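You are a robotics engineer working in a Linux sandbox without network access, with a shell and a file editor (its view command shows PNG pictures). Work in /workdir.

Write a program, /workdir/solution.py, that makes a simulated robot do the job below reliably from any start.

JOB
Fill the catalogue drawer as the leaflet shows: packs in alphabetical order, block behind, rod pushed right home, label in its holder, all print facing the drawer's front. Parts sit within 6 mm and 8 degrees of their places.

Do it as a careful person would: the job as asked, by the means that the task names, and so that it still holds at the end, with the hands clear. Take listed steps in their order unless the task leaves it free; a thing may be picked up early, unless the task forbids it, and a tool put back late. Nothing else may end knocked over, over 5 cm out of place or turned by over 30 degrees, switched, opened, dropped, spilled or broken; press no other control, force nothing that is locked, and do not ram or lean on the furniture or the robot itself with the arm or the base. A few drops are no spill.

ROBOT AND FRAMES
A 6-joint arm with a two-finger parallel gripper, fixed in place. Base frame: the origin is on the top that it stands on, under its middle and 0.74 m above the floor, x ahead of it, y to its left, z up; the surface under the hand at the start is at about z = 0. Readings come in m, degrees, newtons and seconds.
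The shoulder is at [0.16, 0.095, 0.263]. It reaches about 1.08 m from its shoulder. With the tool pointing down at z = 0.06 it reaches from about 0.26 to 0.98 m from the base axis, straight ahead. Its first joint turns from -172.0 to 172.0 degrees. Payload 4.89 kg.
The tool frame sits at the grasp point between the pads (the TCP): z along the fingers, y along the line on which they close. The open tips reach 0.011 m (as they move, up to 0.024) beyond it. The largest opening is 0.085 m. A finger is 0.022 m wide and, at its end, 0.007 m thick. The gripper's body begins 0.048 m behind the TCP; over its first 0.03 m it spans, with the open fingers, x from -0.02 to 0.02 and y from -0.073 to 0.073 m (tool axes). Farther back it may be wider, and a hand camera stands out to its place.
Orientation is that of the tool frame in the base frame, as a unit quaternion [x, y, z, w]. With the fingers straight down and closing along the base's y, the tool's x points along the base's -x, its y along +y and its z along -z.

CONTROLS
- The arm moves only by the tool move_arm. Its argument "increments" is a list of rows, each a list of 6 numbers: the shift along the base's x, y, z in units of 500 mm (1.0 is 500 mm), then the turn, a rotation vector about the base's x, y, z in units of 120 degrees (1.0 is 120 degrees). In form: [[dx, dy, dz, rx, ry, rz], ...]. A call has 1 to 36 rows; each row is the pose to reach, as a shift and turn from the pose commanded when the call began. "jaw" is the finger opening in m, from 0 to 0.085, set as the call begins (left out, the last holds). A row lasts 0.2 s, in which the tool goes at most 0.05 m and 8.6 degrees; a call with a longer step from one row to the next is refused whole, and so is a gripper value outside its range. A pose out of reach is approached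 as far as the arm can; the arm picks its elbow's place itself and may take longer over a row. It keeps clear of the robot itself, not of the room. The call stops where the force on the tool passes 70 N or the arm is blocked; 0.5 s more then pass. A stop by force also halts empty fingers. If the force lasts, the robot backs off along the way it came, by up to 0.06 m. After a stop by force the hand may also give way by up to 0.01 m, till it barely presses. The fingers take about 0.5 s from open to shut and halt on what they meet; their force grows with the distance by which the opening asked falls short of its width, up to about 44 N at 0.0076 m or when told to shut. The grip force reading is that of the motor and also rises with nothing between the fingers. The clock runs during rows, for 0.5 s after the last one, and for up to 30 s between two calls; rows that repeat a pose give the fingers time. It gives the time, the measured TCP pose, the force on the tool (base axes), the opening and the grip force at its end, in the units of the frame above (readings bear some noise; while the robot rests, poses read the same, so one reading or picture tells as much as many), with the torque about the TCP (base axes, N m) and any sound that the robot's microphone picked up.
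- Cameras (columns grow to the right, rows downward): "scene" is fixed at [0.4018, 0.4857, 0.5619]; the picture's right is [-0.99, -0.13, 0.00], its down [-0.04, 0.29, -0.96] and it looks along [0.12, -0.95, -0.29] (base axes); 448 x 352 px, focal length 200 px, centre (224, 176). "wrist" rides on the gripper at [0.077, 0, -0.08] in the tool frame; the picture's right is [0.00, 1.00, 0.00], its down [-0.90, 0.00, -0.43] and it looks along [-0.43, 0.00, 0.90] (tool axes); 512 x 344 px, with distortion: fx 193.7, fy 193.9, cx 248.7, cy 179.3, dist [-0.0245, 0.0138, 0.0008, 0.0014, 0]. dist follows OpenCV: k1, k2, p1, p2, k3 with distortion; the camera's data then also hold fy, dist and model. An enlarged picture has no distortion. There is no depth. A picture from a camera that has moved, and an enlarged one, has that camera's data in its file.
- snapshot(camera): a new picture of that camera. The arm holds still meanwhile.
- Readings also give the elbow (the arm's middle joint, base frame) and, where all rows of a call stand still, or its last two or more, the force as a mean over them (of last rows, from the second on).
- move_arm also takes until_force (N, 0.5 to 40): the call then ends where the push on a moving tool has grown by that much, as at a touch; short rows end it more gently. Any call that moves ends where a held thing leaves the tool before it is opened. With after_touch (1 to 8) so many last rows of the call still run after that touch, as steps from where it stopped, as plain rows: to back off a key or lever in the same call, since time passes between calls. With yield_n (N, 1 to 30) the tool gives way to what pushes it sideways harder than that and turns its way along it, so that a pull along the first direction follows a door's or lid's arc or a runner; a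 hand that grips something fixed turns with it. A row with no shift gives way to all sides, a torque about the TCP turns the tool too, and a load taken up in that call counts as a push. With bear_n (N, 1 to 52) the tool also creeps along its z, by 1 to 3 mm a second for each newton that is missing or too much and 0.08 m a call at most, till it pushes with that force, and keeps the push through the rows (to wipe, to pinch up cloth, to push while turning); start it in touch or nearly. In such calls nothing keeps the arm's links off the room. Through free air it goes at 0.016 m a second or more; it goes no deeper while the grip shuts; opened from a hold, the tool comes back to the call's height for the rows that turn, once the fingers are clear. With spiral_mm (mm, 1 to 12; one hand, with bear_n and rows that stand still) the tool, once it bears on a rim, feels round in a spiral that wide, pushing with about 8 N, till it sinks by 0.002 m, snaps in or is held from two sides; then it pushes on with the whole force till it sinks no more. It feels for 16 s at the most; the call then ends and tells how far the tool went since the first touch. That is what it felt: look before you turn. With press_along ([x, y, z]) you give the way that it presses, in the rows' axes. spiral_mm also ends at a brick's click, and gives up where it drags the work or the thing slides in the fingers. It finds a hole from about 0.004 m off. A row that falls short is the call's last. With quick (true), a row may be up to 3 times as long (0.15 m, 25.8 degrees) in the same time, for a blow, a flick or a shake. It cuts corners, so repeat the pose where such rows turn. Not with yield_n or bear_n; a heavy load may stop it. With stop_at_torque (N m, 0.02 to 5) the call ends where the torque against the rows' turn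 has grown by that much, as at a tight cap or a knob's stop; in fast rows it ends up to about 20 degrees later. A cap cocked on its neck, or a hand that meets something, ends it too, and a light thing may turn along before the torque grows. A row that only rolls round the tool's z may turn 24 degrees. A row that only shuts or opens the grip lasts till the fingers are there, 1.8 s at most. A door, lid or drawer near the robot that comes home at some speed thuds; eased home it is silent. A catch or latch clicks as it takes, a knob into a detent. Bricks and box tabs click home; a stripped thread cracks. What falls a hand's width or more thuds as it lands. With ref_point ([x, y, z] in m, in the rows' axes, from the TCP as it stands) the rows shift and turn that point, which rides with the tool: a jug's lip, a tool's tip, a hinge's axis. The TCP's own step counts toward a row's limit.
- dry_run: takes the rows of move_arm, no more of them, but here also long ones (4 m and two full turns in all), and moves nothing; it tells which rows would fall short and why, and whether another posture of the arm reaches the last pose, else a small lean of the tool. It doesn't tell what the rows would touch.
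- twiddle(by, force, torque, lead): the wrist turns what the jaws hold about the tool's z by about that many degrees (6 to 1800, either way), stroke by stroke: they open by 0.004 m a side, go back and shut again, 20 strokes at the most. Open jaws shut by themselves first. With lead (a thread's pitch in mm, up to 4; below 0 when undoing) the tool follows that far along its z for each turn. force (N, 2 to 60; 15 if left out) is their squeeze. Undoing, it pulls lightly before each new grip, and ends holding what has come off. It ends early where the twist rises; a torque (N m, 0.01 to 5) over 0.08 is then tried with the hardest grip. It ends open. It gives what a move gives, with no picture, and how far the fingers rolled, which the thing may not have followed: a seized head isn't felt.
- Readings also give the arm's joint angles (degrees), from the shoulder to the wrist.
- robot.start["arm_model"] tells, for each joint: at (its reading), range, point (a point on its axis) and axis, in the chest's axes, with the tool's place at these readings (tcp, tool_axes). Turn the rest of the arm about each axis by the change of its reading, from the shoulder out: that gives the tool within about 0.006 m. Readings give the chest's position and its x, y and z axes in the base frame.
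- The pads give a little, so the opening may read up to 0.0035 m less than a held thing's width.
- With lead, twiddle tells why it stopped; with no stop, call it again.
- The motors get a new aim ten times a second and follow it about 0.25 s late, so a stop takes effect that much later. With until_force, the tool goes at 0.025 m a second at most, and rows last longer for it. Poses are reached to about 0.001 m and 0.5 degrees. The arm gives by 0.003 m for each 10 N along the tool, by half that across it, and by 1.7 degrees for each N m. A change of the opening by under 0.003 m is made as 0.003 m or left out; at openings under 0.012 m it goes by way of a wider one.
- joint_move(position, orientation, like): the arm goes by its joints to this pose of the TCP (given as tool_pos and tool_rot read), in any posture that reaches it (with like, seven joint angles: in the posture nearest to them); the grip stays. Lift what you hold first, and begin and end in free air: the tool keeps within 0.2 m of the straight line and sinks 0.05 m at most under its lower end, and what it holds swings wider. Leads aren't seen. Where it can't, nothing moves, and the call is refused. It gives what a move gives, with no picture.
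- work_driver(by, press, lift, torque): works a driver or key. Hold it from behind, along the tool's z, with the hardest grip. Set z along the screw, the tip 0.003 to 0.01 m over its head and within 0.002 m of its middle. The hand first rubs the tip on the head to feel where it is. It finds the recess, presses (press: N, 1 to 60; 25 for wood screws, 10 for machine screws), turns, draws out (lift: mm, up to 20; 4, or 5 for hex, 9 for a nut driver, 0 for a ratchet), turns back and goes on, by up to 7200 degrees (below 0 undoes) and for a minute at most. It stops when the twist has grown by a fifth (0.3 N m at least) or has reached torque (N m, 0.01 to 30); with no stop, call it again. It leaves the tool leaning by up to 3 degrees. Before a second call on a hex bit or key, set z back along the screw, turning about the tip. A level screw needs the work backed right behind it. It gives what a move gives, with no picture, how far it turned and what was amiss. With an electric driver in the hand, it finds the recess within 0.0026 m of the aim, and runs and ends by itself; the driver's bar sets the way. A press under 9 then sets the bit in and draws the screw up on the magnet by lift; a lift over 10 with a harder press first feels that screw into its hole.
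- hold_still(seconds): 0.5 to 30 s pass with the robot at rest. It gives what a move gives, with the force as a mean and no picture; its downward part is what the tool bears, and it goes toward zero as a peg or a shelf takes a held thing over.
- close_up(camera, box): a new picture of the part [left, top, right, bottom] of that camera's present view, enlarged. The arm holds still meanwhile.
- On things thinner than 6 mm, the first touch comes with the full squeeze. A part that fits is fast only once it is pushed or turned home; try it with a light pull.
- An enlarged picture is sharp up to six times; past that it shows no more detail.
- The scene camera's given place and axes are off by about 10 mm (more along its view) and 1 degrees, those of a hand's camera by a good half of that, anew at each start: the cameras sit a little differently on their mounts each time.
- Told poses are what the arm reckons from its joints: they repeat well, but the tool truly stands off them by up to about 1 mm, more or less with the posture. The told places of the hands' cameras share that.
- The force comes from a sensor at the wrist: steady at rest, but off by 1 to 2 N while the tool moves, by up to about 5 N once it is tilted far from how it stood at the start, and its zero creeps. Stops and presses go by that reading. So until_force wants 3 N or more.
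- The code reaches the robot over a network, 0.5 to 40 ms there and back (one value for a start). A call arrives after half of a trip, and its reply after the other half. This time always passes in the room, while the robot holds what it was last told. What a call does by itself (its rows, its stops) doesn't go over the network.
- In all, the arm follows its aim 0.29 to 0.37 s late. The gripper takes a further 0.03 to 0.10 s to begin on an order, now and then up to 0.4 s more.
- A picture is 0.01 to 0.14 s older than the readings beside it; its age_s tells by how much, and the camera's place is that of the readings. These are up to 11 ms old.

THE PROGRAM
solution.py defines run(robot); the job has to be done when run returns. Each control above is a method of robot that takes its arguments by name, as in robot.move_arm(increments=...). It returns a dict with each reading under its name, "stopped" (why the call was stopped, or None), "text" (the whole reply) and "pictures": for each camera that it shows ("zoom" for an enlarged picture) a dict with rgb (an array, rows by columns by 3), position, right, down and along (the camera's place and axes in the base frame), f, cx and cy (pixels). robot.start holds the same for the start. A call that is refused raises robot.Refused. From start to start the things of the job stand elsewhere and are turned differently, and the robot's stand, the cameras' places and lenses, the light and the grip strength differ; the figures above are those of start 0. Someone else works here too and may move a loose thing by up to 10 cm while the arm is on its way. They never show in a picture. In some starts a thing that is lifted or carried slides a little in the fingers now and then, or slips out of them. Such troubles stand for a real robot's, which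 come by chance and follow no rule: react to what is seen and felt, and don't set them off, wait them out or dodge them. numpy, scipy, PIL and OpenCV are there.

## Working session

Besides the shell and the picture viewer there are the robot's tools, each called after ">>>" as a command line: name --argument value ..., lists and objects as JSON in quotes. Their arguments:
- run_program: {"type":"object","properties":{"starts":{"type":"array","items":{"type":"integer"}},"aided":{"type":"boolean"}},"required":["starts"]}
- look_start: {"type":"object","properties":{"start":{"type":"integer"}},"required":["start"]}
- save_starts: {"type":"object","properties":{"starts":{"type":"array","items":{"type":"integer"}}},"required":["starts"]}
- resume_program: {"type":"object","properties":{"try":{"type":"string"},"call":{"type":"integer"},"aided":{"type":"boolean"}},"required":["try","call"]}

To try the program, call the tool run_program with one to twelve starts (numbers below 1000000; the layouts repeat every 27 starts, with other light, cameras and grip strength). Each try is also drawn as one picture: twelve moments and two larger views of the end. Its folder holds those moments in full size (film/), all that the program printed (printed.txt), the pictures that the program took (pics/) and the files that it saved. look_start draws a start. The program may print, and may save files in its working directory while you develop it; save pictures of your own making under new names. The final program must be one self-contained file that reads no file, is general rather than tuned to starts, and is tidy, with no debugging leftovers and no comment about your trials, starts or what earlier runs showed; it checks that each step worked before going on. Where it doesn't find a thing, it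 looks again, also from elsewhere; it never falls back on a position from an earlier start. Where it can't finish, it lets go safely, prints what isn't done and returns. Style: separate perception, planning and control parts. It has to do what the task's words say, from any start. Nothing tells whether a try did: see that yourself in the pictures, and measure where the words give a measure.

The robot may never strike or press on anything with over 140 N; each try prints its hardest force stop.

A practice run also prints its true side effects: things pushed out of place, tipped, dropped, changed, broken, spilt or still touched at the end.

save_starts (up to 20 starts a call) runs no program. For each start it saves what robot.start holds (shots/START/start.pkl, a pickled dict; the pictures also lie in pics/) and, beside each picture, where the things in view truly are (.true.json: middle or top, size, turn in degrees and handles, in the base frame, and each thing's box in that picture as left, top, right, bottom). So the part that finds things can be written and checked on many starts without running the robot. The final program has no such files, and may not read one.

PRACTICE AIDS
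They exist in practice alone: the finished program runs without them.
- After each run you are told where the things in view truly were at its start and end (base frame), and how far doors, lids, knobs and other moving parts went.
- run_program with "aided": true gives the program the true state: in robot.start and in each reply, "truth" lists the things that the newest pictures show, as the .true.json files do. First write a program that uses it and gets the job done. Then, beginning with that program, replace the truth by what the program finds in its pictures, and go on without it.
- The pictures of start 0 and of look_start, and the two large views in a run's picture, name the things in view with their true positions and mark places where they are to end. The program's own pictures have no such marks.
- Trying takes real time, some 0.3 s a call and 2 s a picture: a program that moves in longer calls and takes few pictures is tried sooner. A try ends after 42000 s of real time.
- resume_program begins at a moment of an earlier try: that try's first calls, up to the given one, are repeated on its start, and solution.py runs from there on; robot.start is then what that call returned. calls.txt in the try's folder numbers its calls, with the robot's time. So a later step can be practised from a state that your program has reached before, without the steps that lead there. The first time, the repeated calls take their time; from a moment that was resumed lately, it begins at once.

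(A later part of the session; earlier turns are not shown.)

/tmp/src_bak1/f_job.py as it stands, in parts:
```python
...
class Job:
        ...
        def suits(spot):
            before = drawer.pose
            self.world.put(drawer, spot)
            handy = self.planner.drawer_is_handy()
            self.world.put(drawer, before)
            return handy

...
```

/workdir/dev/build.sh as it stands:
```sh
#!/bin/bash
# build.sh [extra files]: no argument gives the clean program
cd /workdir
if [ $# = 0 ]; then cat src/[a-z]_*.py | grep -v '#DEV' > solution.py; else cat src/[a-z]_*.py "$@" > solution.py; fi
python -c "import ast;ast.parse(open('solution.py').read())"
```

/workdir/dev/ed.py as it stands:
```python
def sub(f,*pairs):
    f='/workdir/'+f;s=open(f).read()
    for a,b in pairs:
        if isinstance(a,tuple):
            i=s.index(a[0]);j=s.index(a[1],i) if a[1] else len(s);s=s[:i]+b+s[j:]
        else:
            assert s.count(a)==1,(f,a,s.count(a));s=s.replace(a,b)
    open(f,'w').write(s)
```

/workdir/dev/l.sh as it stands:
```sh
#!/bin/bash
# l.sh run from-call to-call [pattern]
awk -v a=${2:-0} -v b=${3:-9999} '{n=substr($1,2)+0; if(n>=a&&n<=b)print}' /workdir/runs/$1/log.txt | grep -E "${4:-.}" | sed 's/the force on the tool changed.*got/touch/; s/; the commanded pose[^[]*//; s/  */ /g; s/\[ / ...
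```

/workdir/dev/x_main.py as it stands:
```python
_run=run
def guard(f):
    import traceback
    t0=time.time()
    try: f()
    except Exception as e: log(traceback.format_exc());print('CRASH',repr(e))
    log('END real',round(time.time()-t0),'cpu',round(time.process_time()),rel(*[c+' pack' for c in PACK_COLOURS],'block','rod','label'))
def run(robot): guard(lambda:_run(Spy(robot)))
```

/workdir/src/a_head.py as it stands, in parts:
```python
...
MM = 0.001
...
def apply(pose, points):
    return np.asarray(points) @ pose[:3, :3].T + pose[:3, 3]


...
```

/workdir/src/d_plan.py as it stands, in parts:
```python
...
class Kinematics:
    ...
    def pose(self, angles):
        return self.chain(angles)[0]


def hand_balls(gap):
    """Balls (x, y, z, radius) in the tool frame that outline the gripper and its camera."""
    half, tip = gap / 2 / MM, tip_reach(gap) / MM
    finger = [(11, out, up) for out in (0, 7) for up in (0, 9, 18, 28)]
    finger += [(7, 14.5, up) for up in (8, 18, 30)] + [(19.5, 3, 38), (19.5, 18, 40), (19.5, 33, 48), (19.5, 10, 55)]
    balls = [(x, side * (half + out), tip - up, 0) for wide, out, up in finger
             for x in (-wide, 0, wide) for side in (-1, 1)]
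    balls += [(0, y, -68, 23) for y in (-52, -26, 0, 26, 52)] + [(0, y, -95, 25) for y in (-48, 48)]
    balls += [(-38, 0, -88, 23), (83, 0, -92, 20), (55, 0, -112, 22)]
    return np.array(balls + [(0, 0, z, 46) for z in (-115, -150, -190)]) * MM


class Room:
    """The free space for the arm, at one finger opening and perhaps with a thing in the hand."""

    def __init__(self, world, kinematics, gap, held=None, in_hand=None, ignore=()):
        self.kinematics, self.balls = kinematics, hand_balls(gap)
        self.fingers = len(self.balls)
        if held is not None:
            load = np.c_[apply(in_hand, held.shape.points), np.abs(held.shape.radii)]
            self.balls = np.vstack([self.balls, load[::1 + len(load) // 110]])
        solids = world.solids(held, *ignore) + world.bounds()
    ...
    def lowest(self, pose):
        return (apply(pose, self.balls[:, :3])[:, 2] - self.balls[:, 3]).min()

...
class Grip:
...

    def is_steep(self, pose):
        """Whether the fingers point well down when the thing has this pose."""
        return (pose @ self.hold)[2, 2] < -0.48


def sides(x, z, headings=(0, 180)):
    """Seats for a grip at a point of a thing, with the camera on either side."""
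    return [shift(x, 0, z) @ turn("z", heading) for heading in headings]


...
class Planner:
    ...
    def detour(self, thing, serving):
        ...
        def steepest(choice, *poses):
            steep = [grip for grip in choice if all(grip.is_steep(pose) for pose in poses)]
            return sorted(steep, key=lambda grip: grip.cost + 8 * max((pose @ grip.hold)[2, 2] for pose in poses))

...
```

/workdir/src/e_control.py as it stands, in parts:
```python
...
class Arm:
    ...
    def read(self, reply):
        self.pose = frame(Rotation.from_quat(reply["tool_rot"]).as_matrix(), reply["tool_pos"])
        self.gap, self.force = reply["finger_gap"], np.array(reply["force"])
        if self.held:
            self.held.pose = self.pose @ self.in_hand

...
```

```bash
cd /workdir && cat src/c_vision.py
```

```text
# ============================================================================
# Perception
# ============================================================================

# Mean and spread of log brightness, log red/green and log blue/green, against the table's.
MATERIALS = {
    "table": ((-0.10, 0.00, 0.00), (0.30, 0.025, 0.04)),
    "grey": ((-0.40, -0.12, 0.22), (0.70, 0.035, 0.05)),
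    "red": ((-0.55, 0.62, 0.06), (0.35, 0.14, 0.06)),
    "yellow": ((-0.15, 0.05, -0.68), (0.40, 0.04, 0.17)),
    "green": ((-0.35, -0.55, -0.23), (0.25, 0.12, 0.06)),
    "blue": ((-0.85, -0.37, 0.54), (0.40, 0.10, 0.11)),
    "purple": ((-0.38, 0.23, 0.66), (0.35, 0.07, 0.14)),
    "cards": ((0.27, -0.07, 0.06), (0.22, 0.02, 0.03)),
    "paper": ((0.28, -0.09, 0.13), (0.22, 0.025, 0.04)),
    "walnut": ((-0.95, 0.16, 0.03), (0.30, 0.08, 0.06)),
    "brass": ((-0.65, 0.18, -0.60), (0.55, 0.10, 0.25)),
    "front": ((-0.45, 0.25, -0.27), (0.22, 0.04, 0.07)),
    "oak": ((-0.12, 0.09, -0.10), (0.28, 0.03, 0.04)),
    "brown": ((-0.87, 0.18, -0.12), (0.33, 0.045, 0.075)),
}
MATERIAL_INDEX = {name: index for index, name in enumerate(MATERIALS)}
DIRECTIONS = 12


def hidden(points, eye, solids):
    """Which of the points lie behind one of the boxes, seen from the eye."""
    covered = np.zeros(len(points), bool)
    for pose, boxes in solids:
        back = inverse(pose)
        origin = apply(back, eye)
        rate = 1 / (apply(back, points) - origin + 1e-12)[:, None, :]
        near, far = (boxes[:, 0] + 1e-4 - origin) * rate, (boxes[:, 1] - 1e-4 - origin) * rate
        enter, leave = np.minimum(near, far).max(2), np.maximum(near, far).min(2)
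        covered |= (np.maximum(enter, 0) < np.minimum(leave, 1)).any(1)
    return covered


class Lens:
    """The hand camera: its place on the tool, the true offset from that place, its colour cast."""

    def __init__(self, picture, tool):
        self.f, self.centre = picture["f"], np.array([picture["cx"], picture["cy"]])
        self.size = np.array(picture["rgb"].shape[1::-1])
        self.mounts = [inverse(tool) @ self.told_pose(picture)]
        self.offset = np.eye(4)
        self.table_tone = np.zeros(3)

    @staticmethod
    def told_pose(picture):
        axes = np.array([picture["right"], picture["down"], picture["along"]]).T
        return frame(Rotation.from_matrix(axes).as_matrix(), picture["position"])

    @property
    def mount(self):
        return from_twist(np.mean([to_twist(mount) for mount in self.mounts[-12:]], axis=0)) @ self.offset

    def window(self, tool, points, border=0.012):
        """The part of the camera's view that holds these points, as a box for a close-up."""
        local = apply(inverse(tool @ self.mount), points)
        depth = np.maximum(local[:, 2:], 0.02)
        pixels = local[:, :2] / depth * self.f + self.centre
        low = np.clip((pixels - border * self.f / depth).min(0), 0, self.size)
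        high = np.clip((pixels + border * self.f / depth).max(0), 0, self.size)
        half = self.size / 2 * np.clip(((high - low) / self.size).max(), 0.17, 1)
        middle = np.clip((low + high) / 2, half, self.size - half)
        return [int(round(value)) for value in np.r_[middle - half, middle + half]]

    def learn_table(self, shots):
        """The table is the commonest warm colour in view."""
        tones = np.vstack([shot.tone[::4, ::4].reshape(-1, 3) for shot in shots])
        tones = tones[tones[:, 0] > np.percentile(tones[:, 0], 35)]
        warmth = tones[:, 1] - tones[:, 2]
        self.table_tone = np.median(tones[warmth > np.mean(np.percentile(warmth, [4, 90]))], axis=0)


class Shot:
    """One picture of the hand camera, free of distortion, with the hand's state at that time."""

    def __init__(self, picture, lens, tool, gap):
        self.lens, self.told, self.tool = lens, lens.told_pose(picture), tool
        self.hand = hand_shape(gap)
        self.f, self.centre = picture["f"], np.array([picture["cx"], picture["cy"]]) - 0.5
        rgb = np.asarray(picture["rgb"], np.float32)
        self.size = np.array(rgb.shape[1::-1])
        if picture.get("dist") is not None:
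            given = np.array([[self.f, 0, self.centre[0]], [0, picture["fy"], self.centre[1]], [0, 0, 1]])
            square = given.copy()
            square[1, 1] = self.f
            maps = cv2.initUndistortRectifyMap(given, np.array(picture["dist"], float), None, square,
                                               tuple(self.size.tolist()), cv2.CV_32FC1)
            rgb = cv2.remap(rgb, *maps, cv2.INTER_CUBIC, borderMode=cv2.BORDER_REPLICATE).clip(0)
        self.rgb = cv2.GaussianBlur(rgb, (0, 0), 0.6)
        self.tone = self.tone_of(self.rgb)
        self._distances = self._beliefs = None

    @staticmethod
    def tone_of(rgb):
        red, green, blue = np.moveaxis(np.log(rgb + 8), -1, 0)
        return np.stack([(red + green + blue) / 3, red - green, blue - green], axis=-1)

    @property
    def eye(self):
        return self.told @ self.lens.offset

    def project(self, points):
        local = apply(inverse(self.eye), points)
        return local[..., :2] / np.maximum(local[..., 2:], 1e-3) * self.f + self.centre

    def shows(self, points, solids=()):
        pixels = self.project(points)
        inside = np.all((pixels > 3) & (pixels < self.size - 4), axis=1)
        inside[inside] = ~hidden(points[inside], self.eye[:3, 3], [*solids, (self.tool, self.hand.solids)])
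        return inside

    def mask(self, solids):
        """1 where the picture shows neither the hand nor one of the boxes."""
        free = np.ones(self.size[::-1], np.float32)
        for pose, boxes in [*solids, (self.tool, self.hand.solids)]:
            for box in boxes:
                corners = apply(pose, list(itertools.product(*box.T)))
                corners[:, 2] = corners[:, 2].clip(0)
                if apply(inverse(self.eye), corners)[:, 2].min() > 0.01:
                    cv2.fillConvexPoly(free, cv2.convexHull(np.int32(self.project(corners).round())), 0)
        return cv2.erode(free, np.ones((3, 3)))

    @property
    def distances(self):
        """For each edge direction, how many pixels away the nearest such edge is."""
        if self._distances is None:
            tone = cv2.GaussianBlur(self.tone, (0, 0), 0.7) * np.float32([1, 1.6, 1.3])
            across, down = cv2.Scharr(tone, -1, 1, 0) / 32, cv2.Scharr(tone, -1, 0, 1) / 32
            xx, yy, xy = (across ** 2).sum(2), (down ** 2).sum(2), (across * down).sum(2)
            angle = 0.5 * np.arctan2(cv2.blur(2 * xy, (3, 3)), cv2.blur(xx - yy, (3, 3)))
            strength = np.sqrt(xx + yy)
            grain = cv2.medianBlur(np.clip(strength * 4000, 0, 255).astype(np.uint8), 31) / 4000
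            strength = np.minimum(1000 * strength / np.clip(2 * grain, 0.012, 0.035), 30000)
            edges = cv2.Canny((strength * np.cos(angle)).astype(np.int16), (strength * np.sin(angle)).astype(np.int16),
                              1000, 1900, L2gradient=True) > 0
            turns = np.arange(DIRECTIONS) * np.pi / DIRECTIONS
            self._distances = np.array([
                cv2.distanceTransform(np.uint8(~(edges & (np.abs(np.sin(angle - a)) < 0.3))), cv2.DIST_L2, 3)
                for a in turns]).clip(0, 1000)
        return self._distances

    @property
    def beliefs(self):
        """For each material, how well each pixel's colour agrees with it, from 0 to 1."""
        if self._beliefs is None:
            tone = self.tone - self.lens.table_tone.astype(np.float32)
            odds = np.array([(1 + (((tone - np.float32(mean)) / np.float32(spread)) ** 2).sum(2) / 6) ** -4.5
                             / np.float32(np.prod(spread)) for mean, spread in MATERIALS.values()])
            self._beliefs = np.sqrt(odds / odds.max(0))
        return self._beliefs


class Aspect:
    """What one shot can show of a shape near a given pose."""

    def __init__(self, shot, shape, pose, solids, most=None):
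        self.shot = shot
        eye = apply(inverse(pose), shot.eye[:3, 3])
        outward = unit(np.cross(shape.tangents, shape.points - eye))
        points = shape.points + outward * shape.radii[:, None]
        solids = [*solids, (pose, shape.solids)]
        chosen = np.arange(len(points))[::1 + len(points) // (3 * most) if most else 1]
        chosen = chosen[shot.shows(apply(pose, points[chosen]), solids)]
        self.points, self.tangents, self.glossy = points[chosen], shape.tangents[chosen], shape.glossy[chosen]
        self.weights = np.linalg.norm(np.cross(self.tangents, unit(self.points - eye)), axis=1)
        seen = shot.shows(apply(pose, shape.spots), solids)
        self.spots = shape.spots[seen]
        self.materials = np.array([MATERIAL_INDEX[name] for name in shape.materials], int)[seen]
        self.scale = shot.f / np.linalg.norm(eye - shape.middle)

    def _pixels(self, views, points):
        local = views[:, :3, :3] @ points.T + views[:, :3, 3:]
        return local[:, :2] / np.maximum(local[:, 2:], 1e-3) * self.shot.f + self.shot.centre[:, None]

    def _cells(self, pixels):
        cells = np.clip(pixels + 0.5, 0, self.shot.size[:, None] - 1).astype(int)
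        return cells[:, 1], cells[:, 0]

    def tally(self, poses, tolerance):
        """For each pose: the sums of agreement with the picture's edges and with its colours."""
        views = inverse(self.shot.eye) @ poses
        pixels = self._pixels(views, self.points)
        run = self._pixels(views, self.points + MM * self.tangents) - pixels
        direction = np.rint(np.arctan2(run[:, 0], -run[:, 1]) / np.pi * DIRECTIONS).astype(int) % DIRECTIONS
        distance = self.shot.distances[(direction, *self._cells(pixels))]
        edges = np.maximum(0, 1 - distance / (2 + tolerance * self.scale)) @ self.weights
        colours = self.shot.beliefs[(self.materials, *self._cells(self._pixels(views, self.spots)))].sum(1)
        return np.array([edges, colours])

    def measure(self, pose, reach):
        """For each outline point: the way in pixels to the nearest edge, its weight, its rate per twist."""
        view = inverse(self.shot.eye) @ pose
        local = apply(view, self.points)
        pixels = self._pixels(view[None], self.points)[0].T
        along = unit(self._pixels(view[None], self.points + 0.1 * MM * self.tangents)[0].T - pixels)
        normal = along[:, ::-1] * (1, -1)
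        steps = np.arange(-np.ceil(reach) - 1.5, np.ceil(reach) + 1.6, 0.5)
        grid = (pixels[:, None, None] + normal[:, None, None] * steps[:, None, None]
                + along[:, None, None] * np.linspace(-2.4, 2.4, 5)[:, None]).reshape(len(pixels), -1, 2)
        strip = cv2.remap(self.shot.rgb, grid.astype(np.float32), None, cv2.INTER_CUBIC, borderMode=cv2.BORDER_REPLICATE)
        strip = strip.reshape(len(pixels), len(steps), -1, 3).mean(2).clip(0)
        plain = np.linalg.norm(strip[:, 2:] - strip[:, :-2], axis=2) / (strip.mean((1, 2))[:, None] + 40)
        tone = Shot.tone_of(strip)
        tinted = np.linalg.norm((tone[:, 2:] - tone[:, :-2])[..., 1:], axis=2)
        slope = np.where(self.glossy[:, None], tinted, plain)
        before, here, after = slope[:, :-2], slope[:, 1:-1], slope[:, 2:]
        offsets = steps[2:-2] + np.clip(0.25 * (after - before) / (2 * here - before - after + 1e-9), -0.25, 0.25)
        firmness = here ** 2 / (here ** 2 + 0.04 ** 2 + (0.25 * slope.max(1, keepdims=True)) ** 2)
        merit = ((here >= before) & (here > after)) * firmness * np.exp(-1.5 * (offsets / reach) ** 2)
        rows, best = np.arange(len(pixels)), merit.argmax(1)
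        pull = np.c_[normal, -(normal * local[:, :2]).sum(1) / local[:, 2]] * (self.shot.f / local[:, 2:])
        pull = pull @ view[:3, :3]
        return offsets[rows, best], merit[rows, best] * self.weights, np.c_[pull, np.cross(self.points, pull)]


def agreement(aspects, poses, tolerance):
    """From 0 to 1, how well the shape at each pose explains the shots."""
    edges, colours = sum(aspect.tally(poses, tolerance) for aspect in aspects)
    edges = edges / (sum(aspect.weights.sum() for aspect in aspects) + 4)
    spots = sum(len(aspect.spots) for aspect in aspects)
    return edges * (0.25 + 0.75 * (colours + 0.5) / (spots + 1))


def likeness(shots, shape, pose, solids=()):
    return agreement([Aspect(shot, shape, pose, solids) for shot in shots], pose[None], 0)[0]


def search(shots, shape, seeds, spans, solids=(), keep=3, steps=5):
    """Coarse-to-fine search near each (pose, pivot) seed.

    spans tell how far the pose may be off, as a twist about the pivot, a frame on the shape.
    Returns the best (agreement, pose, pivot) of the most promising seeds, best first.
    """
    spans = np.array(spans, float)
    lever = np.r_[1, 1, 1, [shape.radius] * 3]
    first = max((spans * lever).max() / steps, 0.4 * MM)
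    counts = np.ceil(spans * lever / first - 1e-9).astype(int)
    grid = np.array(list(itertools.product(*[range(-n, n + 1) for n in counts]))) * spans / np.maximum(counts, 1)
    around = np.array(list(itertools.product(*[(-1, 0, 1) if n else (0,) for n in counts]))) / lever

    def rank(aspects, pose, pivot, twists, tolerance):
        moves = np.tile(np.eye(4), (len(twists), 1, 1))
        moves[:, :3, :3], moves[:, :3, 3] = Rotation.from_rotvec(twists[:, 3:]).as_matrix(), twists[:, :3]
        poses = pose @ pivot @ moves @ inverse(pivot)
        scores = agreement(aspects, poses, tolerance)
        order = np.argsort(-scores)[:3 * steps]
        return scores[order[0]], poses[order[0]], twists[order]

    def aspects_at(pose, most):
        return [Aspect(shot, shape, pose, solids, most) for shot in shots]

    rough = [(*rank(aspects_at(pose, 70), pose, pivot, grid, first), pose, pivot) for pose, pivot in seeds]
    found = []
    for _, best, twists, pose, pivot in sorted(rough, key=lambda entry: -entry[0])[:keep]:
        aspects, step = aspects_at(best, 200), first
        while step * max(aspect.scale for aspect in aspects) > 0.8:
            step /= 2
            twists = np.unique((twists[:, None] + around * step).reshape(-1, 6).round(7), axis=0)
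            _, best, twists = rank(aspects, pose, pivot, twists, step)
        found.append((likeness(shots, shape, best, solids), best, pivot))
    return sorted(found, key=lambda entry: -entry[0])


def evidence(shot, shape, pose, solids, reach):
    """Normal equations for a twist of the pose that lays the outline on the shot's edges."""
    aspect = Aspect(shot, shape, pose, solids)
    if not len(aspect.points):
        return np.zeros((6, 6)), np.zeros(6)
    offsets, weights, rates = aspect.measure(pose, reach)
    weighted = rates.T * weights / 0.6 ** 2
    return weighted @ rates, weighted @ offsets


def refine(shots, shape, pose, pivot, spreads, solids=()):
    """The pose to a fraction of a pixel; spreads bound each part of a twist about the pivot."""
    carry = adjoint(pivot) * np.array(spreads)
    total = np.zeros(6)
    for reach in (3.0, 2.5, 2.0, 1.5, 1.5, 1.2, 1.2):
        parts = [evidence(shot, shape, pose, solids, reach) for shot in shots]
        matrix, vector = sum(part[0] for part in parts), sum(part[1] for part in parts)
        step = np.linalg.solve(carry.T @ matrix @ carry + np.eye(6), carry.T @ vector - total)
        total += step
        pose = pose @ pivot @ from_twist(step * spreads) @ inverse(pivot)
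    return pose


def fit_in_hand(shots, shape, in_hand, slide):
    """How the shape sits in the tool frame: as thought, unless a slide between the pads explains the shots better."""
    tool, pivot, fits = shots[0].tool, inverse(in_hand) @ shift(z=0.018), []
    for spans, steps, bonus in (([0.003, 0.001, 0.0012, 0, 0.015, 0.008], 4, 0.04),
                                ([0.002, 0.001, slide[1] / 2, slide[3], 0, 0], 6, 0),
                                ([slide[0], 0.001, slide[1], 0, slide[2], 0.008], 12, 0)):
        pose = search(shots, shape, [(tool @ in_hand, pivot)], spans, steps=steps)[0][1]
        pose = refine(shots, shape, pose, pivot, [0.002, 0.0005, 0.001, 0.005, 0.01, 0.005])
        fits.append((likeness(shots, shape, pose) + bonus, pose))
    score, pose = max(fits, key=lambda fit: fit[0])
    return score, inverse(tool) @ pose


def on_table(way, angle):
    return np.array([way, way, 0, 0, 0, np.radians(angle)])


def calibrate_on_fingers(shot):
    """Shifts the camera on its mount till the pads are seen where they are."""
    lens = shot.lens
    seen = search([shot], shot.hand, [(shot.tool, np.eye(4))], [0.022, 0.016, 0.026, 0, 0, 0])[0][1]
    seen = refine([shot], shot.hand, seen, np.eye(4), [0.01] * 3 + [0.005] * 3)
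    lens.offset = inverse(shot.told) @ shot.tool @ inverse(seen) @ shot.eye


def calibrate_on_things(fingers, sightings):
    """Sets the camera's offset so that each thing is seen at one place on the table from all sides.

    A sighting is (shape, pose, solids, shots). Returns the poses that go with the new offset.
    """
    lens, links = fingers.lens, []

    def link(index, shot, shape, pose, solids, play):
        pivot = frame(position=shape.middle)
        pose = refine([shot], shape, pose, pivot, [0.004] * 3 + [0.015] * 3, solids)
        weight = evidence(shot, shape, pose, solids, 1.2)[0]
        slack = adjoint(pivot) * np.repeat(play, 3)
        links.append((index, shot, inverse(shot.eye) @ pose,
                      np.linalg.solve(np.eye(6) + weight @ slack @ slack.T, weight)))

    link(None, fingers, fingers.hand, fingers.tool, (), (0.2 * MM, 0.01))
    for index, (shape, pose, solids, shots) in enumerate(sightings):
        for shot in shots:
            seed = (pose, frame(position=shape.middle))
            _, seen, _ = search([shot], shape, [seed], [0.012, 0.012, 0.004, 0, 0, 0.04], solids)[0]
            link(index, shot, shape, seen, solids, (0.4 * MM, 0.002))
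    poses = [sighting[1] for sighting in sightings]
    spreads = np.r_[[0.01] * 3, [0.012] * 3, np.tile([0.1, 0.1, 0.0005, 0.001, 0.001, 1], len(poses))]
    total = np.r_[to_twist(lens.offset), np.zeros(6 * len(poses))]
    for softness in (1e6, 1e3, 100, 30, 30, 30):
        matrix, vector = np.diag(spreads ** -2), -total / spreads ** 2
        for index, shot, view, weight in links:
            rate = np.zeros((6, len(total)))
            rate[:, :6] = -adjoint(inverse(view))
            if index is not None:
                rate[:, 6 * index + 6:6 * index + 12] = np.eye(6)
            error = to_twist(inverse(shot.tool if index is None else poses[index]) @ shot.eye @ view)
            weight = weight / (1 + error @ weight @ error / softness)
            matrix, vector = matrix + rate.T @ weight @ rate, vector + rate.T @ weight @ error
        step = np.linalg.solve(matrix, vector)
        total += step
        lens.offset = lens.offset @ from_twist(step[:6])
        poses = [pose @ from_twist(twist) for pose, twist in zip(poses, step[6:].reshape(-1, 6))]
    return poses


def colour_peaks(shots, thing, world, count):
    """Places on the table where several shots show the thing's colours together."""
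    cell, corner, cells = 0.01, np.array([-0.3, -1.15]), (150, 230)
    height = apply(thing.stances[0], thing.shape.middle)[2]
    plane = np.array([[cell, 0, corner[0]], [0, cell, corner[1]], [0, 0, height], [0, 0, 1]])
    places = np.dstack([*np.meshgrid(*map(np.arange, cells)), np.ones(cells[::-1])]) @ plane[:3].T
    votes = voters = 0
    for shot in shots:
        free = shot.mask(world.figure(thing)[1])
        layers = np.dstack([free] + [free * shot.beliefs[MATERIAL_INDEX[mark]] ** 2 for mark in thing.marks])
        camera = np.array([[shot.f, 0, shot.centre[0]], [0, shot.f, shot.centre[1]], [0, 0, 1]])
        layers = cv2.warpPerspective(cv2.blur(layers, (5, 5)), camera @ inverse(shot.eye)[:3] @ plane, cells,
                                     flags=cv2.WARP_INVERSE_MAP | cv2.INTER_LINEAR)
        layers = cv2.GaussianBlur(layers, (0, 0), (0.01 + thing.shape.radius / 6) / cell)
        local = apply(inverse(shot.eye), places)
        say = layers[..., 0] * (local[..., 2] > 0) * (0.55 / np.linalg.norm(local, axis=2)) ** 3
        votes += say * np.prod(layers[..., 1:] / (layers[..., :1] + 0.05), axis=2).clip(0) ** (0.5 / len(thing.marks))
        voters += say
    score = votes / (voters + 0.3) * world.in_work_area(places)
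    peaks = []
    for _ in range(count):
        peaks.append(places.reshape(-1, 3)[score.argmax()])
        score[np.linalg.norm(places - peaks[-1], axis=2) < 0.03 + 0.4 * thing.shape.radius] = -1
    return peaks


def best_shots(shots, place, solids, count=3):
    """The nearest shots that have this place in view."""
    near = place + 0.03 * np.vstack([np.eye(3), -np.eye(3)[:2]])
    showing = [shot for shot in shots if shot.shows(near, solids).sum() >= 2]
    return sorted(showing, key=lambda shot: np.linalg.norm(shot.eye[:3, 3] - place))[:count]


def level_pivot(shape, pose):
    """A frame on the shape, at its middle, whose z points up when the shape has this pose."""
    return inverse(pose) @ shift(*apply(pose, shape.middle)) @ turn("z", bearing(pose[:3, 0]))


def search_round(shots, shape, place, stances, solids, ground=0):
    """Searches all headings of a shape that rests near this place."""
    seeds = []
    for stance, heading in itertools.product(stances, range(0, 360, 30)):
        pose = shift(*place[:2], ground) @ turn("z", heading) @ shift(*-apply(stance, shape.middle)[:2]) @ stance
        seeds.append((pose, level_pivot(shape, pose)))
    return search(shots, shape, seeds, on_table(0.012 + 0.4 * shape.radius, 15), solids, keep=3 + len(stances))


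def find(shots, thing, world, stances, count=5):
    """Likely poses of a thing that may rest anywhere on the table, the likeliest first."""
    found, (shape, solids) = [], world.figure(thing)
    for peak in colour_peaks(shots, thing, world, count):
        showing = best_shots(shots, peak, solids)
        found += search_round(showing, shape, peak, stances, solids) if showing else []
    poses = []
    for _, pose, _ in sorted(found, key=lambda entry: -entry[0]):
        if world.is_plausible(thing, pose) and all(
                np.linalg.norm(apply(pose - other, thing.shape.middle)) > 0.04 for other in poses):
            poses.append(pose)
    return poses


def stripe_shows(shot, pose):
    """Whether the label's face that is turned to the camera has the red stripe of the printed side."""
    side = np.sign(apply(inverse(pose), shot.eye[:3, 3])[1])
    grid = np.array([[(x, side, z) for x in range(-24, 25, 3)] for z in np.arange(24, 33, 0.5)]) * MM
    redness = cv2.remap(shot.tone[..., 1], np.float32(shot.project(apply(pose, grid))), None, cv2.INTER_LINEAR)
    return np.median(redness.max(0)) - shot.lens.table_tone[1] > 0.35
```

View /workdir/start0/pics/000_scene.png

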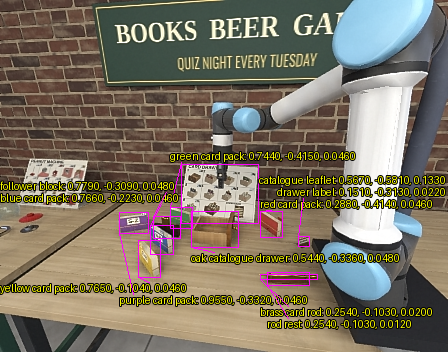

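```bash
cd /workdir && cat dev/lib.py && ls runs | tail -20 && cat shots/0/pics/*scene.true.json | head -c 3000
```

```text
import pickle,glob,re,time,os,json
def source(parts):
    return ''.join(open(f).read() for f in sorted(glob.glob('/workdir/src/[%s]_*.py'%parts)))
src=source(os.environ.get('PARTS','abcd'))
if '#MAT#' in src: src=src.replace('#MAT#','\n'.join(f'"{m}":((0,0,0),(1,1,1)),' for m in 'table red yellow green blue purple cards paper walnut brass front oak brown kraft'.split()))
exec(src)
np.set_printoptions(precision=2,suppress=True,linewidth=200)
NAMES={'drawer':'oak catalogue drawer','block':'follower block','rod':'brass card rod','rod rest':'rod rest','label':'drawer label','label stand':'slotted label stand','leaflet':'catalogue leaflet',**{f'{c} pack':f'{c} card pack' for c in PACK_COLOURS}}
def true_pose(th,TR):
    t=TR.get(NAMES.get(th.name))
    if t is None: return None
    P=shift(*t['centre'][:2])@turn('z',t['yaw'])
    if th.name=='drawer': return P@shift(y=-.0777)
    if th.name=='leaflet': P=P@shift(y=-.096)
    if th.name=='rod': return P@turn('z',90)@th.stances[t['centre'][2]<.01]
    return P@th.stances[0]
def load(run):
    d=pickle.load(open(run+'/data.pkl','rb'));TR={}
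    for x in d:
        for t in x['truth']: TR[t['name']]=t
    lens=Lens(d[1]['pic'],d[1]['tool']);S=[]
    for x in d[1:]:
        s=Shot(x['pic'],lens,x['tool'],x['gap']);s.tag=x['tag'];S.append(s);lens.mounts.append(inverse(s.tool)@s.told)
    lens.learn_table([s for s in S if s.tag=='sweep'])
    return lens,S,TR
def tw(P): x=to_twist(P);return np.r_[x[:3]*1000,np.degrees(x[3:])]
def draw(shot,items,solids=(),k=1):
    im=cv2.resize(np.clip(shot.rgb,0,255).astype('u1'),None,fx=k,fy=k,interpolation=cv2.INTER_CUBIC)
    for shape,pose in items:
        if pose is None: continue
        a=Aspect(shot,shape,pose,solids)
        for u in (shot.project(apply(pose,a.points))+.5)*k-.5: cv2.circle(im,tuple(np.round(u*16).astype(int)),8,(0,255,0),-1,cv2.LINE_AA,4)
    return im
def save(T,cols,name='/workdir/pics/m.png'):
    h=max(t.shape[0] for t in T);w=max(t.shape[1] for t in T)
    T=[np.pad(t,((0,h-t.shape[0]),(0,w-t.shape[1]),(0,0))) for t in T];T+=[T[0]*0]*(-len(T)%cols)
    cv2.imwrite(name,np.vstack([np.hstack(T[i:i+cols]) for i in range(0,len(T),cols)])[...,::-1])
RUNS=['/workdir/runs/007_start0']+[os.path.dirname(f) for f in sorted(glob.glob('/workdir/runs/009*/data.pkl'))]
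def layout(k):
    TR={}
    for f in glob.glob(f'/workdir/shots/{k}/pics/*.true.json'):
        j=json.load(open(f))
        for t in (j if isinstance(j,list) else j['things']): TR[t['name']]=t
    return TR
def shot_of(f,late=None):
    d=pickle.load(open(f,'rb'));lens=Lens(pickle.load(open(sorted(glob.glob(os.path.dirname(f)+'/s*.pkl'))[0],'rb'))['pic'],d['tool'])
    e=pickle.load(open(late or sorted(glob.glob(os.path.dirname(f)+'/s*.pkl'))[-1],'rb'));lens.offset=e['offset'];lens.table_tone=e['tone']
    W=World()
    for t in W.things: t.pose=d['poses'].get(t.name)
    s=Shot(d['pic'],lens,d['tool'],d['gap']);s.d=d
    return s,W
009_start7
009_start8
010_start4
011_start4
012_start4
013_start2
013_start21
014_start2
014_start21
015_start21
016_start21
017_start21
018_start21
019_start21
020_start3
020_start7
020_start8
021_start3
021_start7
021_start8
{"time_s": 0.0, "things": [{"name": "oak catalogue drawer", "centre": [0.544, -0.336, 0.048], "size": [0.152, 0.199, 0.096], "yaw": -92.0, "tilt": 0, "foot_top_z": [0.0, 0.096], "box": [191, 211, 238, 247]}, {"name": "red card pack", "centre": [0.288, -0.414, 0.046], "size": [0.125, 0.024, 0.092], "yaw": -53.0, "tilt": 0, "foot_top_z": [0.0, 0.092], "box": [260, 211, 282, 237]}, {"name": "yellow card pack", "centre": [0.765, -0.104, 0.046], "size": [0.125, 0.024, 0.092], "yaw": 139.0, "tilt": 0, "foot_top_z": [0.0, 0.092], "box": [138, 240, 160, 277]}, {"name": "green card pack", "centre": [0.744, -0.415, 0.046], "size": [0.125, 0.024, 0.092], "yaw": -21.0, "tilt": 0, "foot_top_z": [0.0, 0.092], "box": [170, 207, 192, 228]}, {"name": "blue card pack", "centre": [0.766, -0.223, 0.046], "size": [0.125, 0.024, 0.092], "yaw": 147.0, "tilt": 0, "foot_top_z": [0.0, 0.092], "box": [150, 225, 173, 254]}, {"name": "purple card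 pack", "centre": [0.955, -0.332, 0.046], "size": [0.125, 0.024, 0.092], "yaw": -156.0, "tilt": 0, "foot_top_z": [0.0, 0.092], "box": [119, 212, 148, 233]}, {"name": "follower block", "centre": [0.779, -0.309, 0.048], "size": [0.125, 0.024, 0.096], "yaw": 177.0, "tilt": 0, "foot_top_z": [0.0, 0.096], "box": [153, 216, 180, 238]}, {"name": "brass card rod", "centre": [0.254, -0.103, 0.02], "size": [0.016, 0.193, 0.016], "yaw": -85.0, "tilt": 0, "foot_top_z": [0.012, 0.028], "box": [260, 274, 317, 279]}, {"name": "drawer label", "centre": [0.151, -0.313, 0.022], "size": [0.058, 0.002, 0.032], "yaw": -149.0, "tilt": 0, "foot_top_z": [0.006, 0.038], "box": [298, 236, 309, 246]}, {"name": "catalogue leaflet", "centre": [0.567, -0.581, 0.133], "size": [0.42, 0.193, 0.265], "yaw": 176.0, "tilt": 0, "foot_top_z": [0.0, 0.265], "box": [181, 164, 258, 223]}, {"name": "rod rest", "centre": [0.254, -0.103, 0.012], "size": [0.14, 0.034, 0.023], "yaw": -175.0, "tilt": 0, "foot_top_z": [0.0, 0.023], "box": [267, 272, 309, 285]}]}
```

```bash
cd /workdir && cat > /tmp/e.py <<'EOF'
exec(open('dev/ed.py').read())
sub('src/d_plan.py',
(('    def is_steep(self, pose):','def sides('),'''    def suits(self, pose):
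        """Whether the fingers point well down, and the hand clears the table, when the thing has this pose."""
        tool = pose @ self.approach
        return tool[2, 2] < -0.48 and lowest(tool, hand_balls(self.opening)) > MM


'''),
('def hand_balls(gap):','@functools.lru_cache(64)\ndef hand_balls(gap):'),
('''class Room:
''','''def lowest(pose, balls):
    return (apply(pose, balls[:, :3])[:, 2] - balls[:, 3]).min()


class Room:
'''),
('return (apply(pose, self.balls[:, :3])[:, 2] - self.balls[:, 3]).min()','return lowest(pose, self.balls)'),
('grip.is_steep(pose)','grip.suits(pose)'))
sub('src/f_job.py',('grip.is_steep(','grip.suits('))
EOF
python /tmp/e.py && (timeout 500 python dev/t_plan.py 0 2 > /tmp/a.txt 2>&1 & timeout 500 python dev/t_plan.py 1 2 > /tmp/b.txt 2>&1; wait; sort -n /tmp/a.txt /tmp/b.txt)
```

```text
0 0 0 0 0 1 0 rod:2 label:0 0s
1 0 0 0 0 1 0 rod:shift(0.4,0.09,20,r0) label:? 4s
2 0 0 0 0 1 0 rod:-1 label:1 0s
3 0 0 0 0 4 0 rod:-1 label:0 0s
4 0 0 1 0 0 0 rod:1 label:0 0s
5 2 0 0 0 0 0 rod:shift(-0.2,0.12,35,r0) label:0 2s
6 0 0 0 0 0 0 rod:shift(-1.2,0.03,20,r0) label:0 1s
7 0 1 0 0 0 0 slide[  0.  -0. -30.] rod:1 label:0 0s
8 0 0 0 0 0 0 rod:shift(-1.2,0.06,20,r0) label:0 2s
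9 0 0 0 0 0 0 rod:-1 label:0 0s
10 0 0 0 0 3 0 rod:1 label:0 0s
11 0 0 0 0 1 0 slide[-0. -0. 30.] rod:0 label:1 0s
12 0 0 0 0 0 0 slide[  0.  -0. -45.] rod:shift(2.7,0.09,45,r0) label:0 2s
13 0 0 0 0 4 0 rod:0 label:0 0s
14 0 0 1 1 NODELIV 2 slide[-0. -0. 60.] rod:shift(1.1,0.16,45,r0) label:? 11s
15 0 1 0 0 1 0 rod:shift(0.4,0.14,20,r0) label:0 2s
16 0 0 0 0 0 0 slide[-0. -0. 30.] rod:0 label:0 0s
17 0 0 0 0 0 0 rod:shift(-1.6,0.11,20,r0) label:0 1s
18 0 0 0 0 1 0 slide[  0.  -0. -45.] rod:shift(-0.2,0.09,20,r0) label:0 1s
19 0 1 0 0 1 0 slide[  0.  -0. -15.] rod:1 label:0 0s
20 0 0 0 0 4 0 slide[  0.  -0. -15.] rod:shift(0.4,0.09,20,r0) label:0 1s
21 0 0 0 0 1 0 rod:0 label:0 0s
22 0 0 0 0 2 0 rod:-1 label:1 0s
23 0 0 0 0 0 0 slide[-0. -0. 30.] rod:1 label:1 0s
24 0 0 0 0 1 0 slide[-0. -0. 15.] rod:shift(0.4,0.09,20,r0) label:0 4s
25 0 0 0 0 0 0 rod:2 label:0 0s
26 0 0 0 0 1 0 rod:0 label:1 0s
```

```bash
cd /workdir && dev/build.sh dev/hooks.py dev/x_main.py && echo ok
```

```text
ok
```

>>> run_program --starts '[0,9,11,1]' --aided true

```text
start 0: the program ran to its end; ended at 981 s after 450 calls; force stops 0; side effects: file rod is still touched; picture: runs/022_start0/film.png
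truly, at the start (base frame, m): oak catalogue drawer middle [0.544, -0.336, 0.048], turned -92.0 degrees; red card pack middle [0.288, -0.414, 0.046], turned -53.0 degrees; yellow card pack middle [0.765, -0.104, 0.046], turned 139.0 degrees; green card pack middle [0.744, -0.415, 0.046], turned -21.0 degrees; blue card pack middle [0.766, -0.223, 0.046], turned 147.0 degrees; purple card pack middle [0.955, -0.332, 0.046], turned -156.0 degrees; follower block middle [0.779, -0.309, 0.048], turned 177.0 degrees; brass card rod middle [0.254, -0.103, 0.02], turned -85.0 degrees; drawer label middle [0.151, -0.313, 0.022], turned -149.0 degrees; catalogue leaflet middle [0.567, -0.581, 0.133], turned 176.0 degrees; rod rest middle [0.254, -0.103, 0.012], turned -175.0 degrees
truly, at the end (base frame, m): oak catalogue drawer middle [0.555, -0.336, 0.048], turned -92.0 degrees; red card pack middle [0.508, -0.335, 0.052], turned -92.0 degrees; yellow card pack middle [0.534, -0.337, 0.052], turned -92.0 degrees; green card pack middle [0.558, -0.336, 0.052], turned -92.0 degrees; blue card pack middle [0.582, -0.338, 0.052], turned -92.0 degrees; purple card pack middle [0.607, -0.338, 0.052], turned -92.0 degrees; follower block middle [0.633, -0.338, 0.054], turned 88.0 degrees; brass card rod middle [0.341, -0.331, 0.02], turned -92.0 degrees; slotted label stand middle [0.151, -0.313, 0.007], turned -149.0 degrees; rod rest middle [0.254, -0.102, 0.012], turned -175.0 degrees; catalogue leaflet middle [0.567, -0.581, 0.133], turned 176.0 degrees
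CRASH Setback('there is no room for the rod')

start 9: the program ran to its end; ended at 565 s after 282 calls; force stops 0; side effects: none; picture: runs/022_start9/film.png
truly, at the start (base frame, m): oak catalogue drawer middle [0.516, -0.233, 0.048], turned -94.0 degrees; red card pack middle [0.392, -0.372, 0.046], turned -167.0 degrees; yellow card pack middle [0.892, -0.16, 0.046], turned -167.0 degrees; green card pack middle [0.815, -0.431, 0.046], turned 157.0 degrees; blue card pack middle [0.745, -0.172, 0.046], turned 37.0 degrees; purple card pack middle [0.91, -0.27, 0.046], turned 156.0 degrees; follower block middle [0.704, -0.32, 0.048], turned 153.0 degrees; brass card rod middle [0.26, -0.29, 0.02], turned -71.0 degrees; drawer label middle [0.279, -0.455, 0.022], turned -175.0 degrees; rod rest middle [0.259, -0.29, 0.012], turned -161.0 degrees; slotted label stand middle [0.279, -0.455, 0.007], turned -175.0 degrees
truly, at the end (base frame, m): oak catalogue drawer middle [0.571, -0.168, 0.048], turned -82.0 degrees; red card pack middle [0.531, -0.173, 0.052], turned -82.0 degrees; yellow card pack middle [0.555, -0.171, 0.052], turned -82.0 degrees; green card pack middle [0.578, -0.168, 0.052], turned -82.0 degrees; blue card pack middle [0.602, -0.162, 0.052], turned -82.0 degrees; purple card pack middle [0.626, -0.161, 0.052], turned -82.0 degrees; follower block middle [0.649, -0.156, 0.054], turned 98.0 degrees; brass card rod middle [0.548, -0.172, 0.017], turned -81.0 degrees; rod rest middle [0.26, -0.291, 0.012], turned -162.0 degrees; slotted label stand middle [0.279, -0.455, 0.007], turned -175.0 degrees
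CRASH Setback('the drawer is not where it was')

start 11: the program ran to its end; ended at 951 s after 492 calls; force stops 0; side effects: none; picture: runs/022_start11/film.png
truly, at the start (base frame, m): oak catalogue drawer middle [0.25, 0.454, 0.048], turned -15.0 degrees; red card pack middle [0.323, 0.242, 0.046], turned 81.0 degrees; yellow card pack middle [0.107, 0.777, 0.046], turned -86.0 degrees; green card pack middle [0.451, 0.697, 0.046], turned -98.0 degrees; blue card pack middle [0.188, 0.721, 0.046], turned -71.0 degrees; purple card pack middle [0.353, 0.869, 0.046], turned 93.0 degrees; follower block middle [0.352, 0.719, 0.048], turned -85.0 degrees; brass card rod middle [0.247, 0.148, 0.02], turned 2.0 degrees; drawer label middle [0.341, 0.056, 0.022], turned -119.0 degrees; rod rest middle [0.247, 0.147, 0.012], turned -88.0 degrees; catalogue leaflet middle [0.611, 0.544, 0.133], turned -94.0 degrees; slotted label stand middle [0.341, 0.056, 0.007], turned -119.0 degrees
truly, at the end (base frame, m): oak catalogue drawer middle [0.307, 0.479, 0.048], turned 4.0 degrees; red card pack middle [0.31, 0.439, 0.052], turned 4.0 degrees; yellow card pack middle [0.308, 0.463, 0.052], turned 4.0 degrees; green card pack middle [0.307, 0.487, 0.052], turned 4.0 degrees; blue card pack middle [0.306, 0.511, 0.052], turned 4.0 degrees; purple card pack middle [0.303, 0.535, 0.052], turned 4.0 degrees; follower block middle [0.302, 0.559, 0.054], turned -176.0 degrees; brass card rod middle [0.307, 0.48, 0.017], turned 3.0 degrees; drawer label middle [0.322, 0.42, 0.097], turned 14.0 degrees; rod rest middle [0.246, 0.147, 0.012], turned -88.0 degrees; catalogue leaflet middle [0.611, 0.544, 0.133], turned -94.0 degrees; slotted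 label stand middle [0.341, 0.056, 0.007], turned -119.0 degrees
CRASH Setback('the label slipped out of the fingers')

start 1: the program ran to its end; ended at 354 s after 172 calls; force stops 0; side effects: none; picture: runs/022_start1/film.png
truly, at the start (base frame, m): oak catalogue drawer middle [0.293, 0.511, 0.048], turned 8.0 degrees; red card pack middle [0.317, 0.22, 0.046], turned -64.0 degrees; yellow card pack middle [0.197, 0.859, 0.046], turned -7.0 degrees; green card pack middle [0.409, 0.775, 0.046], turned -78.0 degrees; blue card pack middle [0.106, 0.659, 0.046], turned -111.0 degrees; purple card pack middle [0.327, 0.892, 0.046], turned -97.0 degrees; follower block middle [0.271, 0.741, 0.048], turned -85.0 degrees; brass card rod middle [0.173, 0.178, 0.02], turned -34.0 degrees
truly, at the end (base frame, m): oak catalogue drawer middle [0.293, 0.51, 0.048], turned 8.0 degrees; red card pack middle [0.3, 0.463, 0.052], turned 8.0 degrees; yellow card pack middle [0.296, 0.489, 0.052], turned 8.0 degrees; green card pack middle [0.293, 0.513, 0.052], turned 8.0 degrees; blue card pack middle [0.29, 0.536, 0.052], turned 8.0 degrees; purple card pack middle [0.286, 0.562, 0.052], turned 8.0 degrees; follower block middle [0.282, 0.587, 0.054], turned 8.0 degrees; brass card rod middle [0.179, 0.183, 0.009], turned 111.0 degrees; drawer label middle [0.497, 0.12, 0.022], turned -89.0 degrees; rod rest middle [0.172, 0.179, 0.012], turned -122.0 degrees; slotted label stand middle [0.497, 0.12, 0.007], turned -89.0 degrees; catalogue leaflet middle [0.576, 0.387, 0.133], turned -84.0 degrees
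CRASH Setback('the rod cannot be picked up where it lies')
```

```bash
cd /workdir && for r in 022_start0 ; do echo == $r; dev/l.sh $r 0 999 'STEP|SETBACK|SOUND|SHORT|SETDOWN|SLIDE' | head -40; done; n=$(grep 'STEP start_rod' runs/022_start0/log.txt | sed 's/\[\([0-9]*\).*/\1/'); dev/l.sh 022_start0 $n $((n+60))
```

```text
== 022_start0
[36 77] STEP (0,) cpu 21
[54 111] STEP (1,) cpu 23
[71 148] STEP (2,) cpu 25
[88 184] STEP (3,) cpu 27
[105 222] STEP (4,) cpu 29
[116 251] SETBACK the purple pack met something on its way in
[127 272] STEP (5,) cpu 33
[143 304] STEP start_rod cpu 34
[182 390] SETBACK there is no room for the rod
[220 475] SETBACK there is no room for the rod
[259 560] SETBACK there is no room for the rod
[300 652] SETBACK there is no room for the rod
[338 734] SETBACK there is no room for the rod
[380 829] SETBACK there is no room for the rod
[412 898] SETBACK there is no room for the rod
[450 981] SETBACK there is no room for the rod
[143 304] measure block 0.45 [-0.88 2.29 0.03 -0. 0. 0.02] R[-0.7 155.7 54. ] y-180.0 t0
[143 304] STEP start_rod cpu 34
[145 308] accept rod [0.37] [253.51 -101.2 19.99] 4.7 T[254. -103. 20.] y-85.0 t0
[148 318] gripped rod 0.0048 [0.3 0.4 0.4]
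[151 324] accept drawer [0.51] [542.9 -335.82 48.5 ] -91.7 T[543. -336. 48.] y-92.0 t0
[155 332] hand rod 0.44 [1.95 0.55 -0.82 0.01 1.7 0.56] gap 0.0048 [335.47 -329.3 16.88] nom [333.51 -329.79 17.71] T[335. -330. 19.] y-92.0 t1
[160 344] settled [-0.38 0.81 -0.22 0.28 -0.07 -0.21] [-0.62 0.58 -0.5 ]
[161 346] STOP row 8: touch [0.1, 0.4, -0.3] [0.3675, -0.339, 0.0371] 0.0048
[163 350] settled [-0.17 0.12 2.48 0.28 -0.07 -0.21] [-0.51 0.29 -0.3 ]
[164 352] STOP row 8: touch [0.4, 0.5, -0.5] [0.3677, -0.3393, 0.0395] 0.0048
[168 360] settled [0.04 0.23 -2.52 0.28 -0.07 -0.21] [-0.6 0.08 -0.5 ]
[169 363] STOP row 10: touch [0.1, 0.8, -0.8] [0.3702, -0.3399, 0.0352] 0.0048
[172 369] settled [0.02 0.33 4.68 0.28 -0.07 -0.21] [-0.81 0.18 -0.2 ]
[173 371] STOP row 9: touch [-0.6, 0.5, -0.2] [0.3697, -0.3399, 0.0422] 0.0045
[179 384] settled [-0.19 -0.08 -5.22 0.28 0.07 -0.3 ] [-0.6 -0.12 0.2 ]
[180 387] STOP row 9: touch [0.6, 0.8, 0.3] [0.3699, -0.3402, 0.0324] 0.0048
[182 390] SETBACK there is no room for the rod
[185 396] accept drawer [0.45] [545.18 -335.39 48.51] -91.6 T[545. -336. 48.] y-92.0 t0
[189 404] hand rod 0.44 [3.5 -0.06 -0.21 0.03 0.39 -0.12] gap 0.0048 [336.68 -330.38 18. ] nom [333.18 -330.2 18.11] T[334. -331. 20.] y-93.0 t4
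[190 408] settled [-0.27 -0.05 -0.12 -0.08 -0.18 -0.02] [-0.41 0.39 -0.1 ]
[191 410] STOP row 10: touch [-0.3, 0.6, -0.3] [0.3711, -0.3392, 0.0371] 0.0048
[197 423] settled [0.13 -0.24 2.48 -0.08 -0.18 -0.02] [-0.6 0.08 -0.4 ]
[198 426] STOP row 10: touch [0.3, 0.4, -0.6] [0.3711, -0.3389, 0.0391] 0.0048
```

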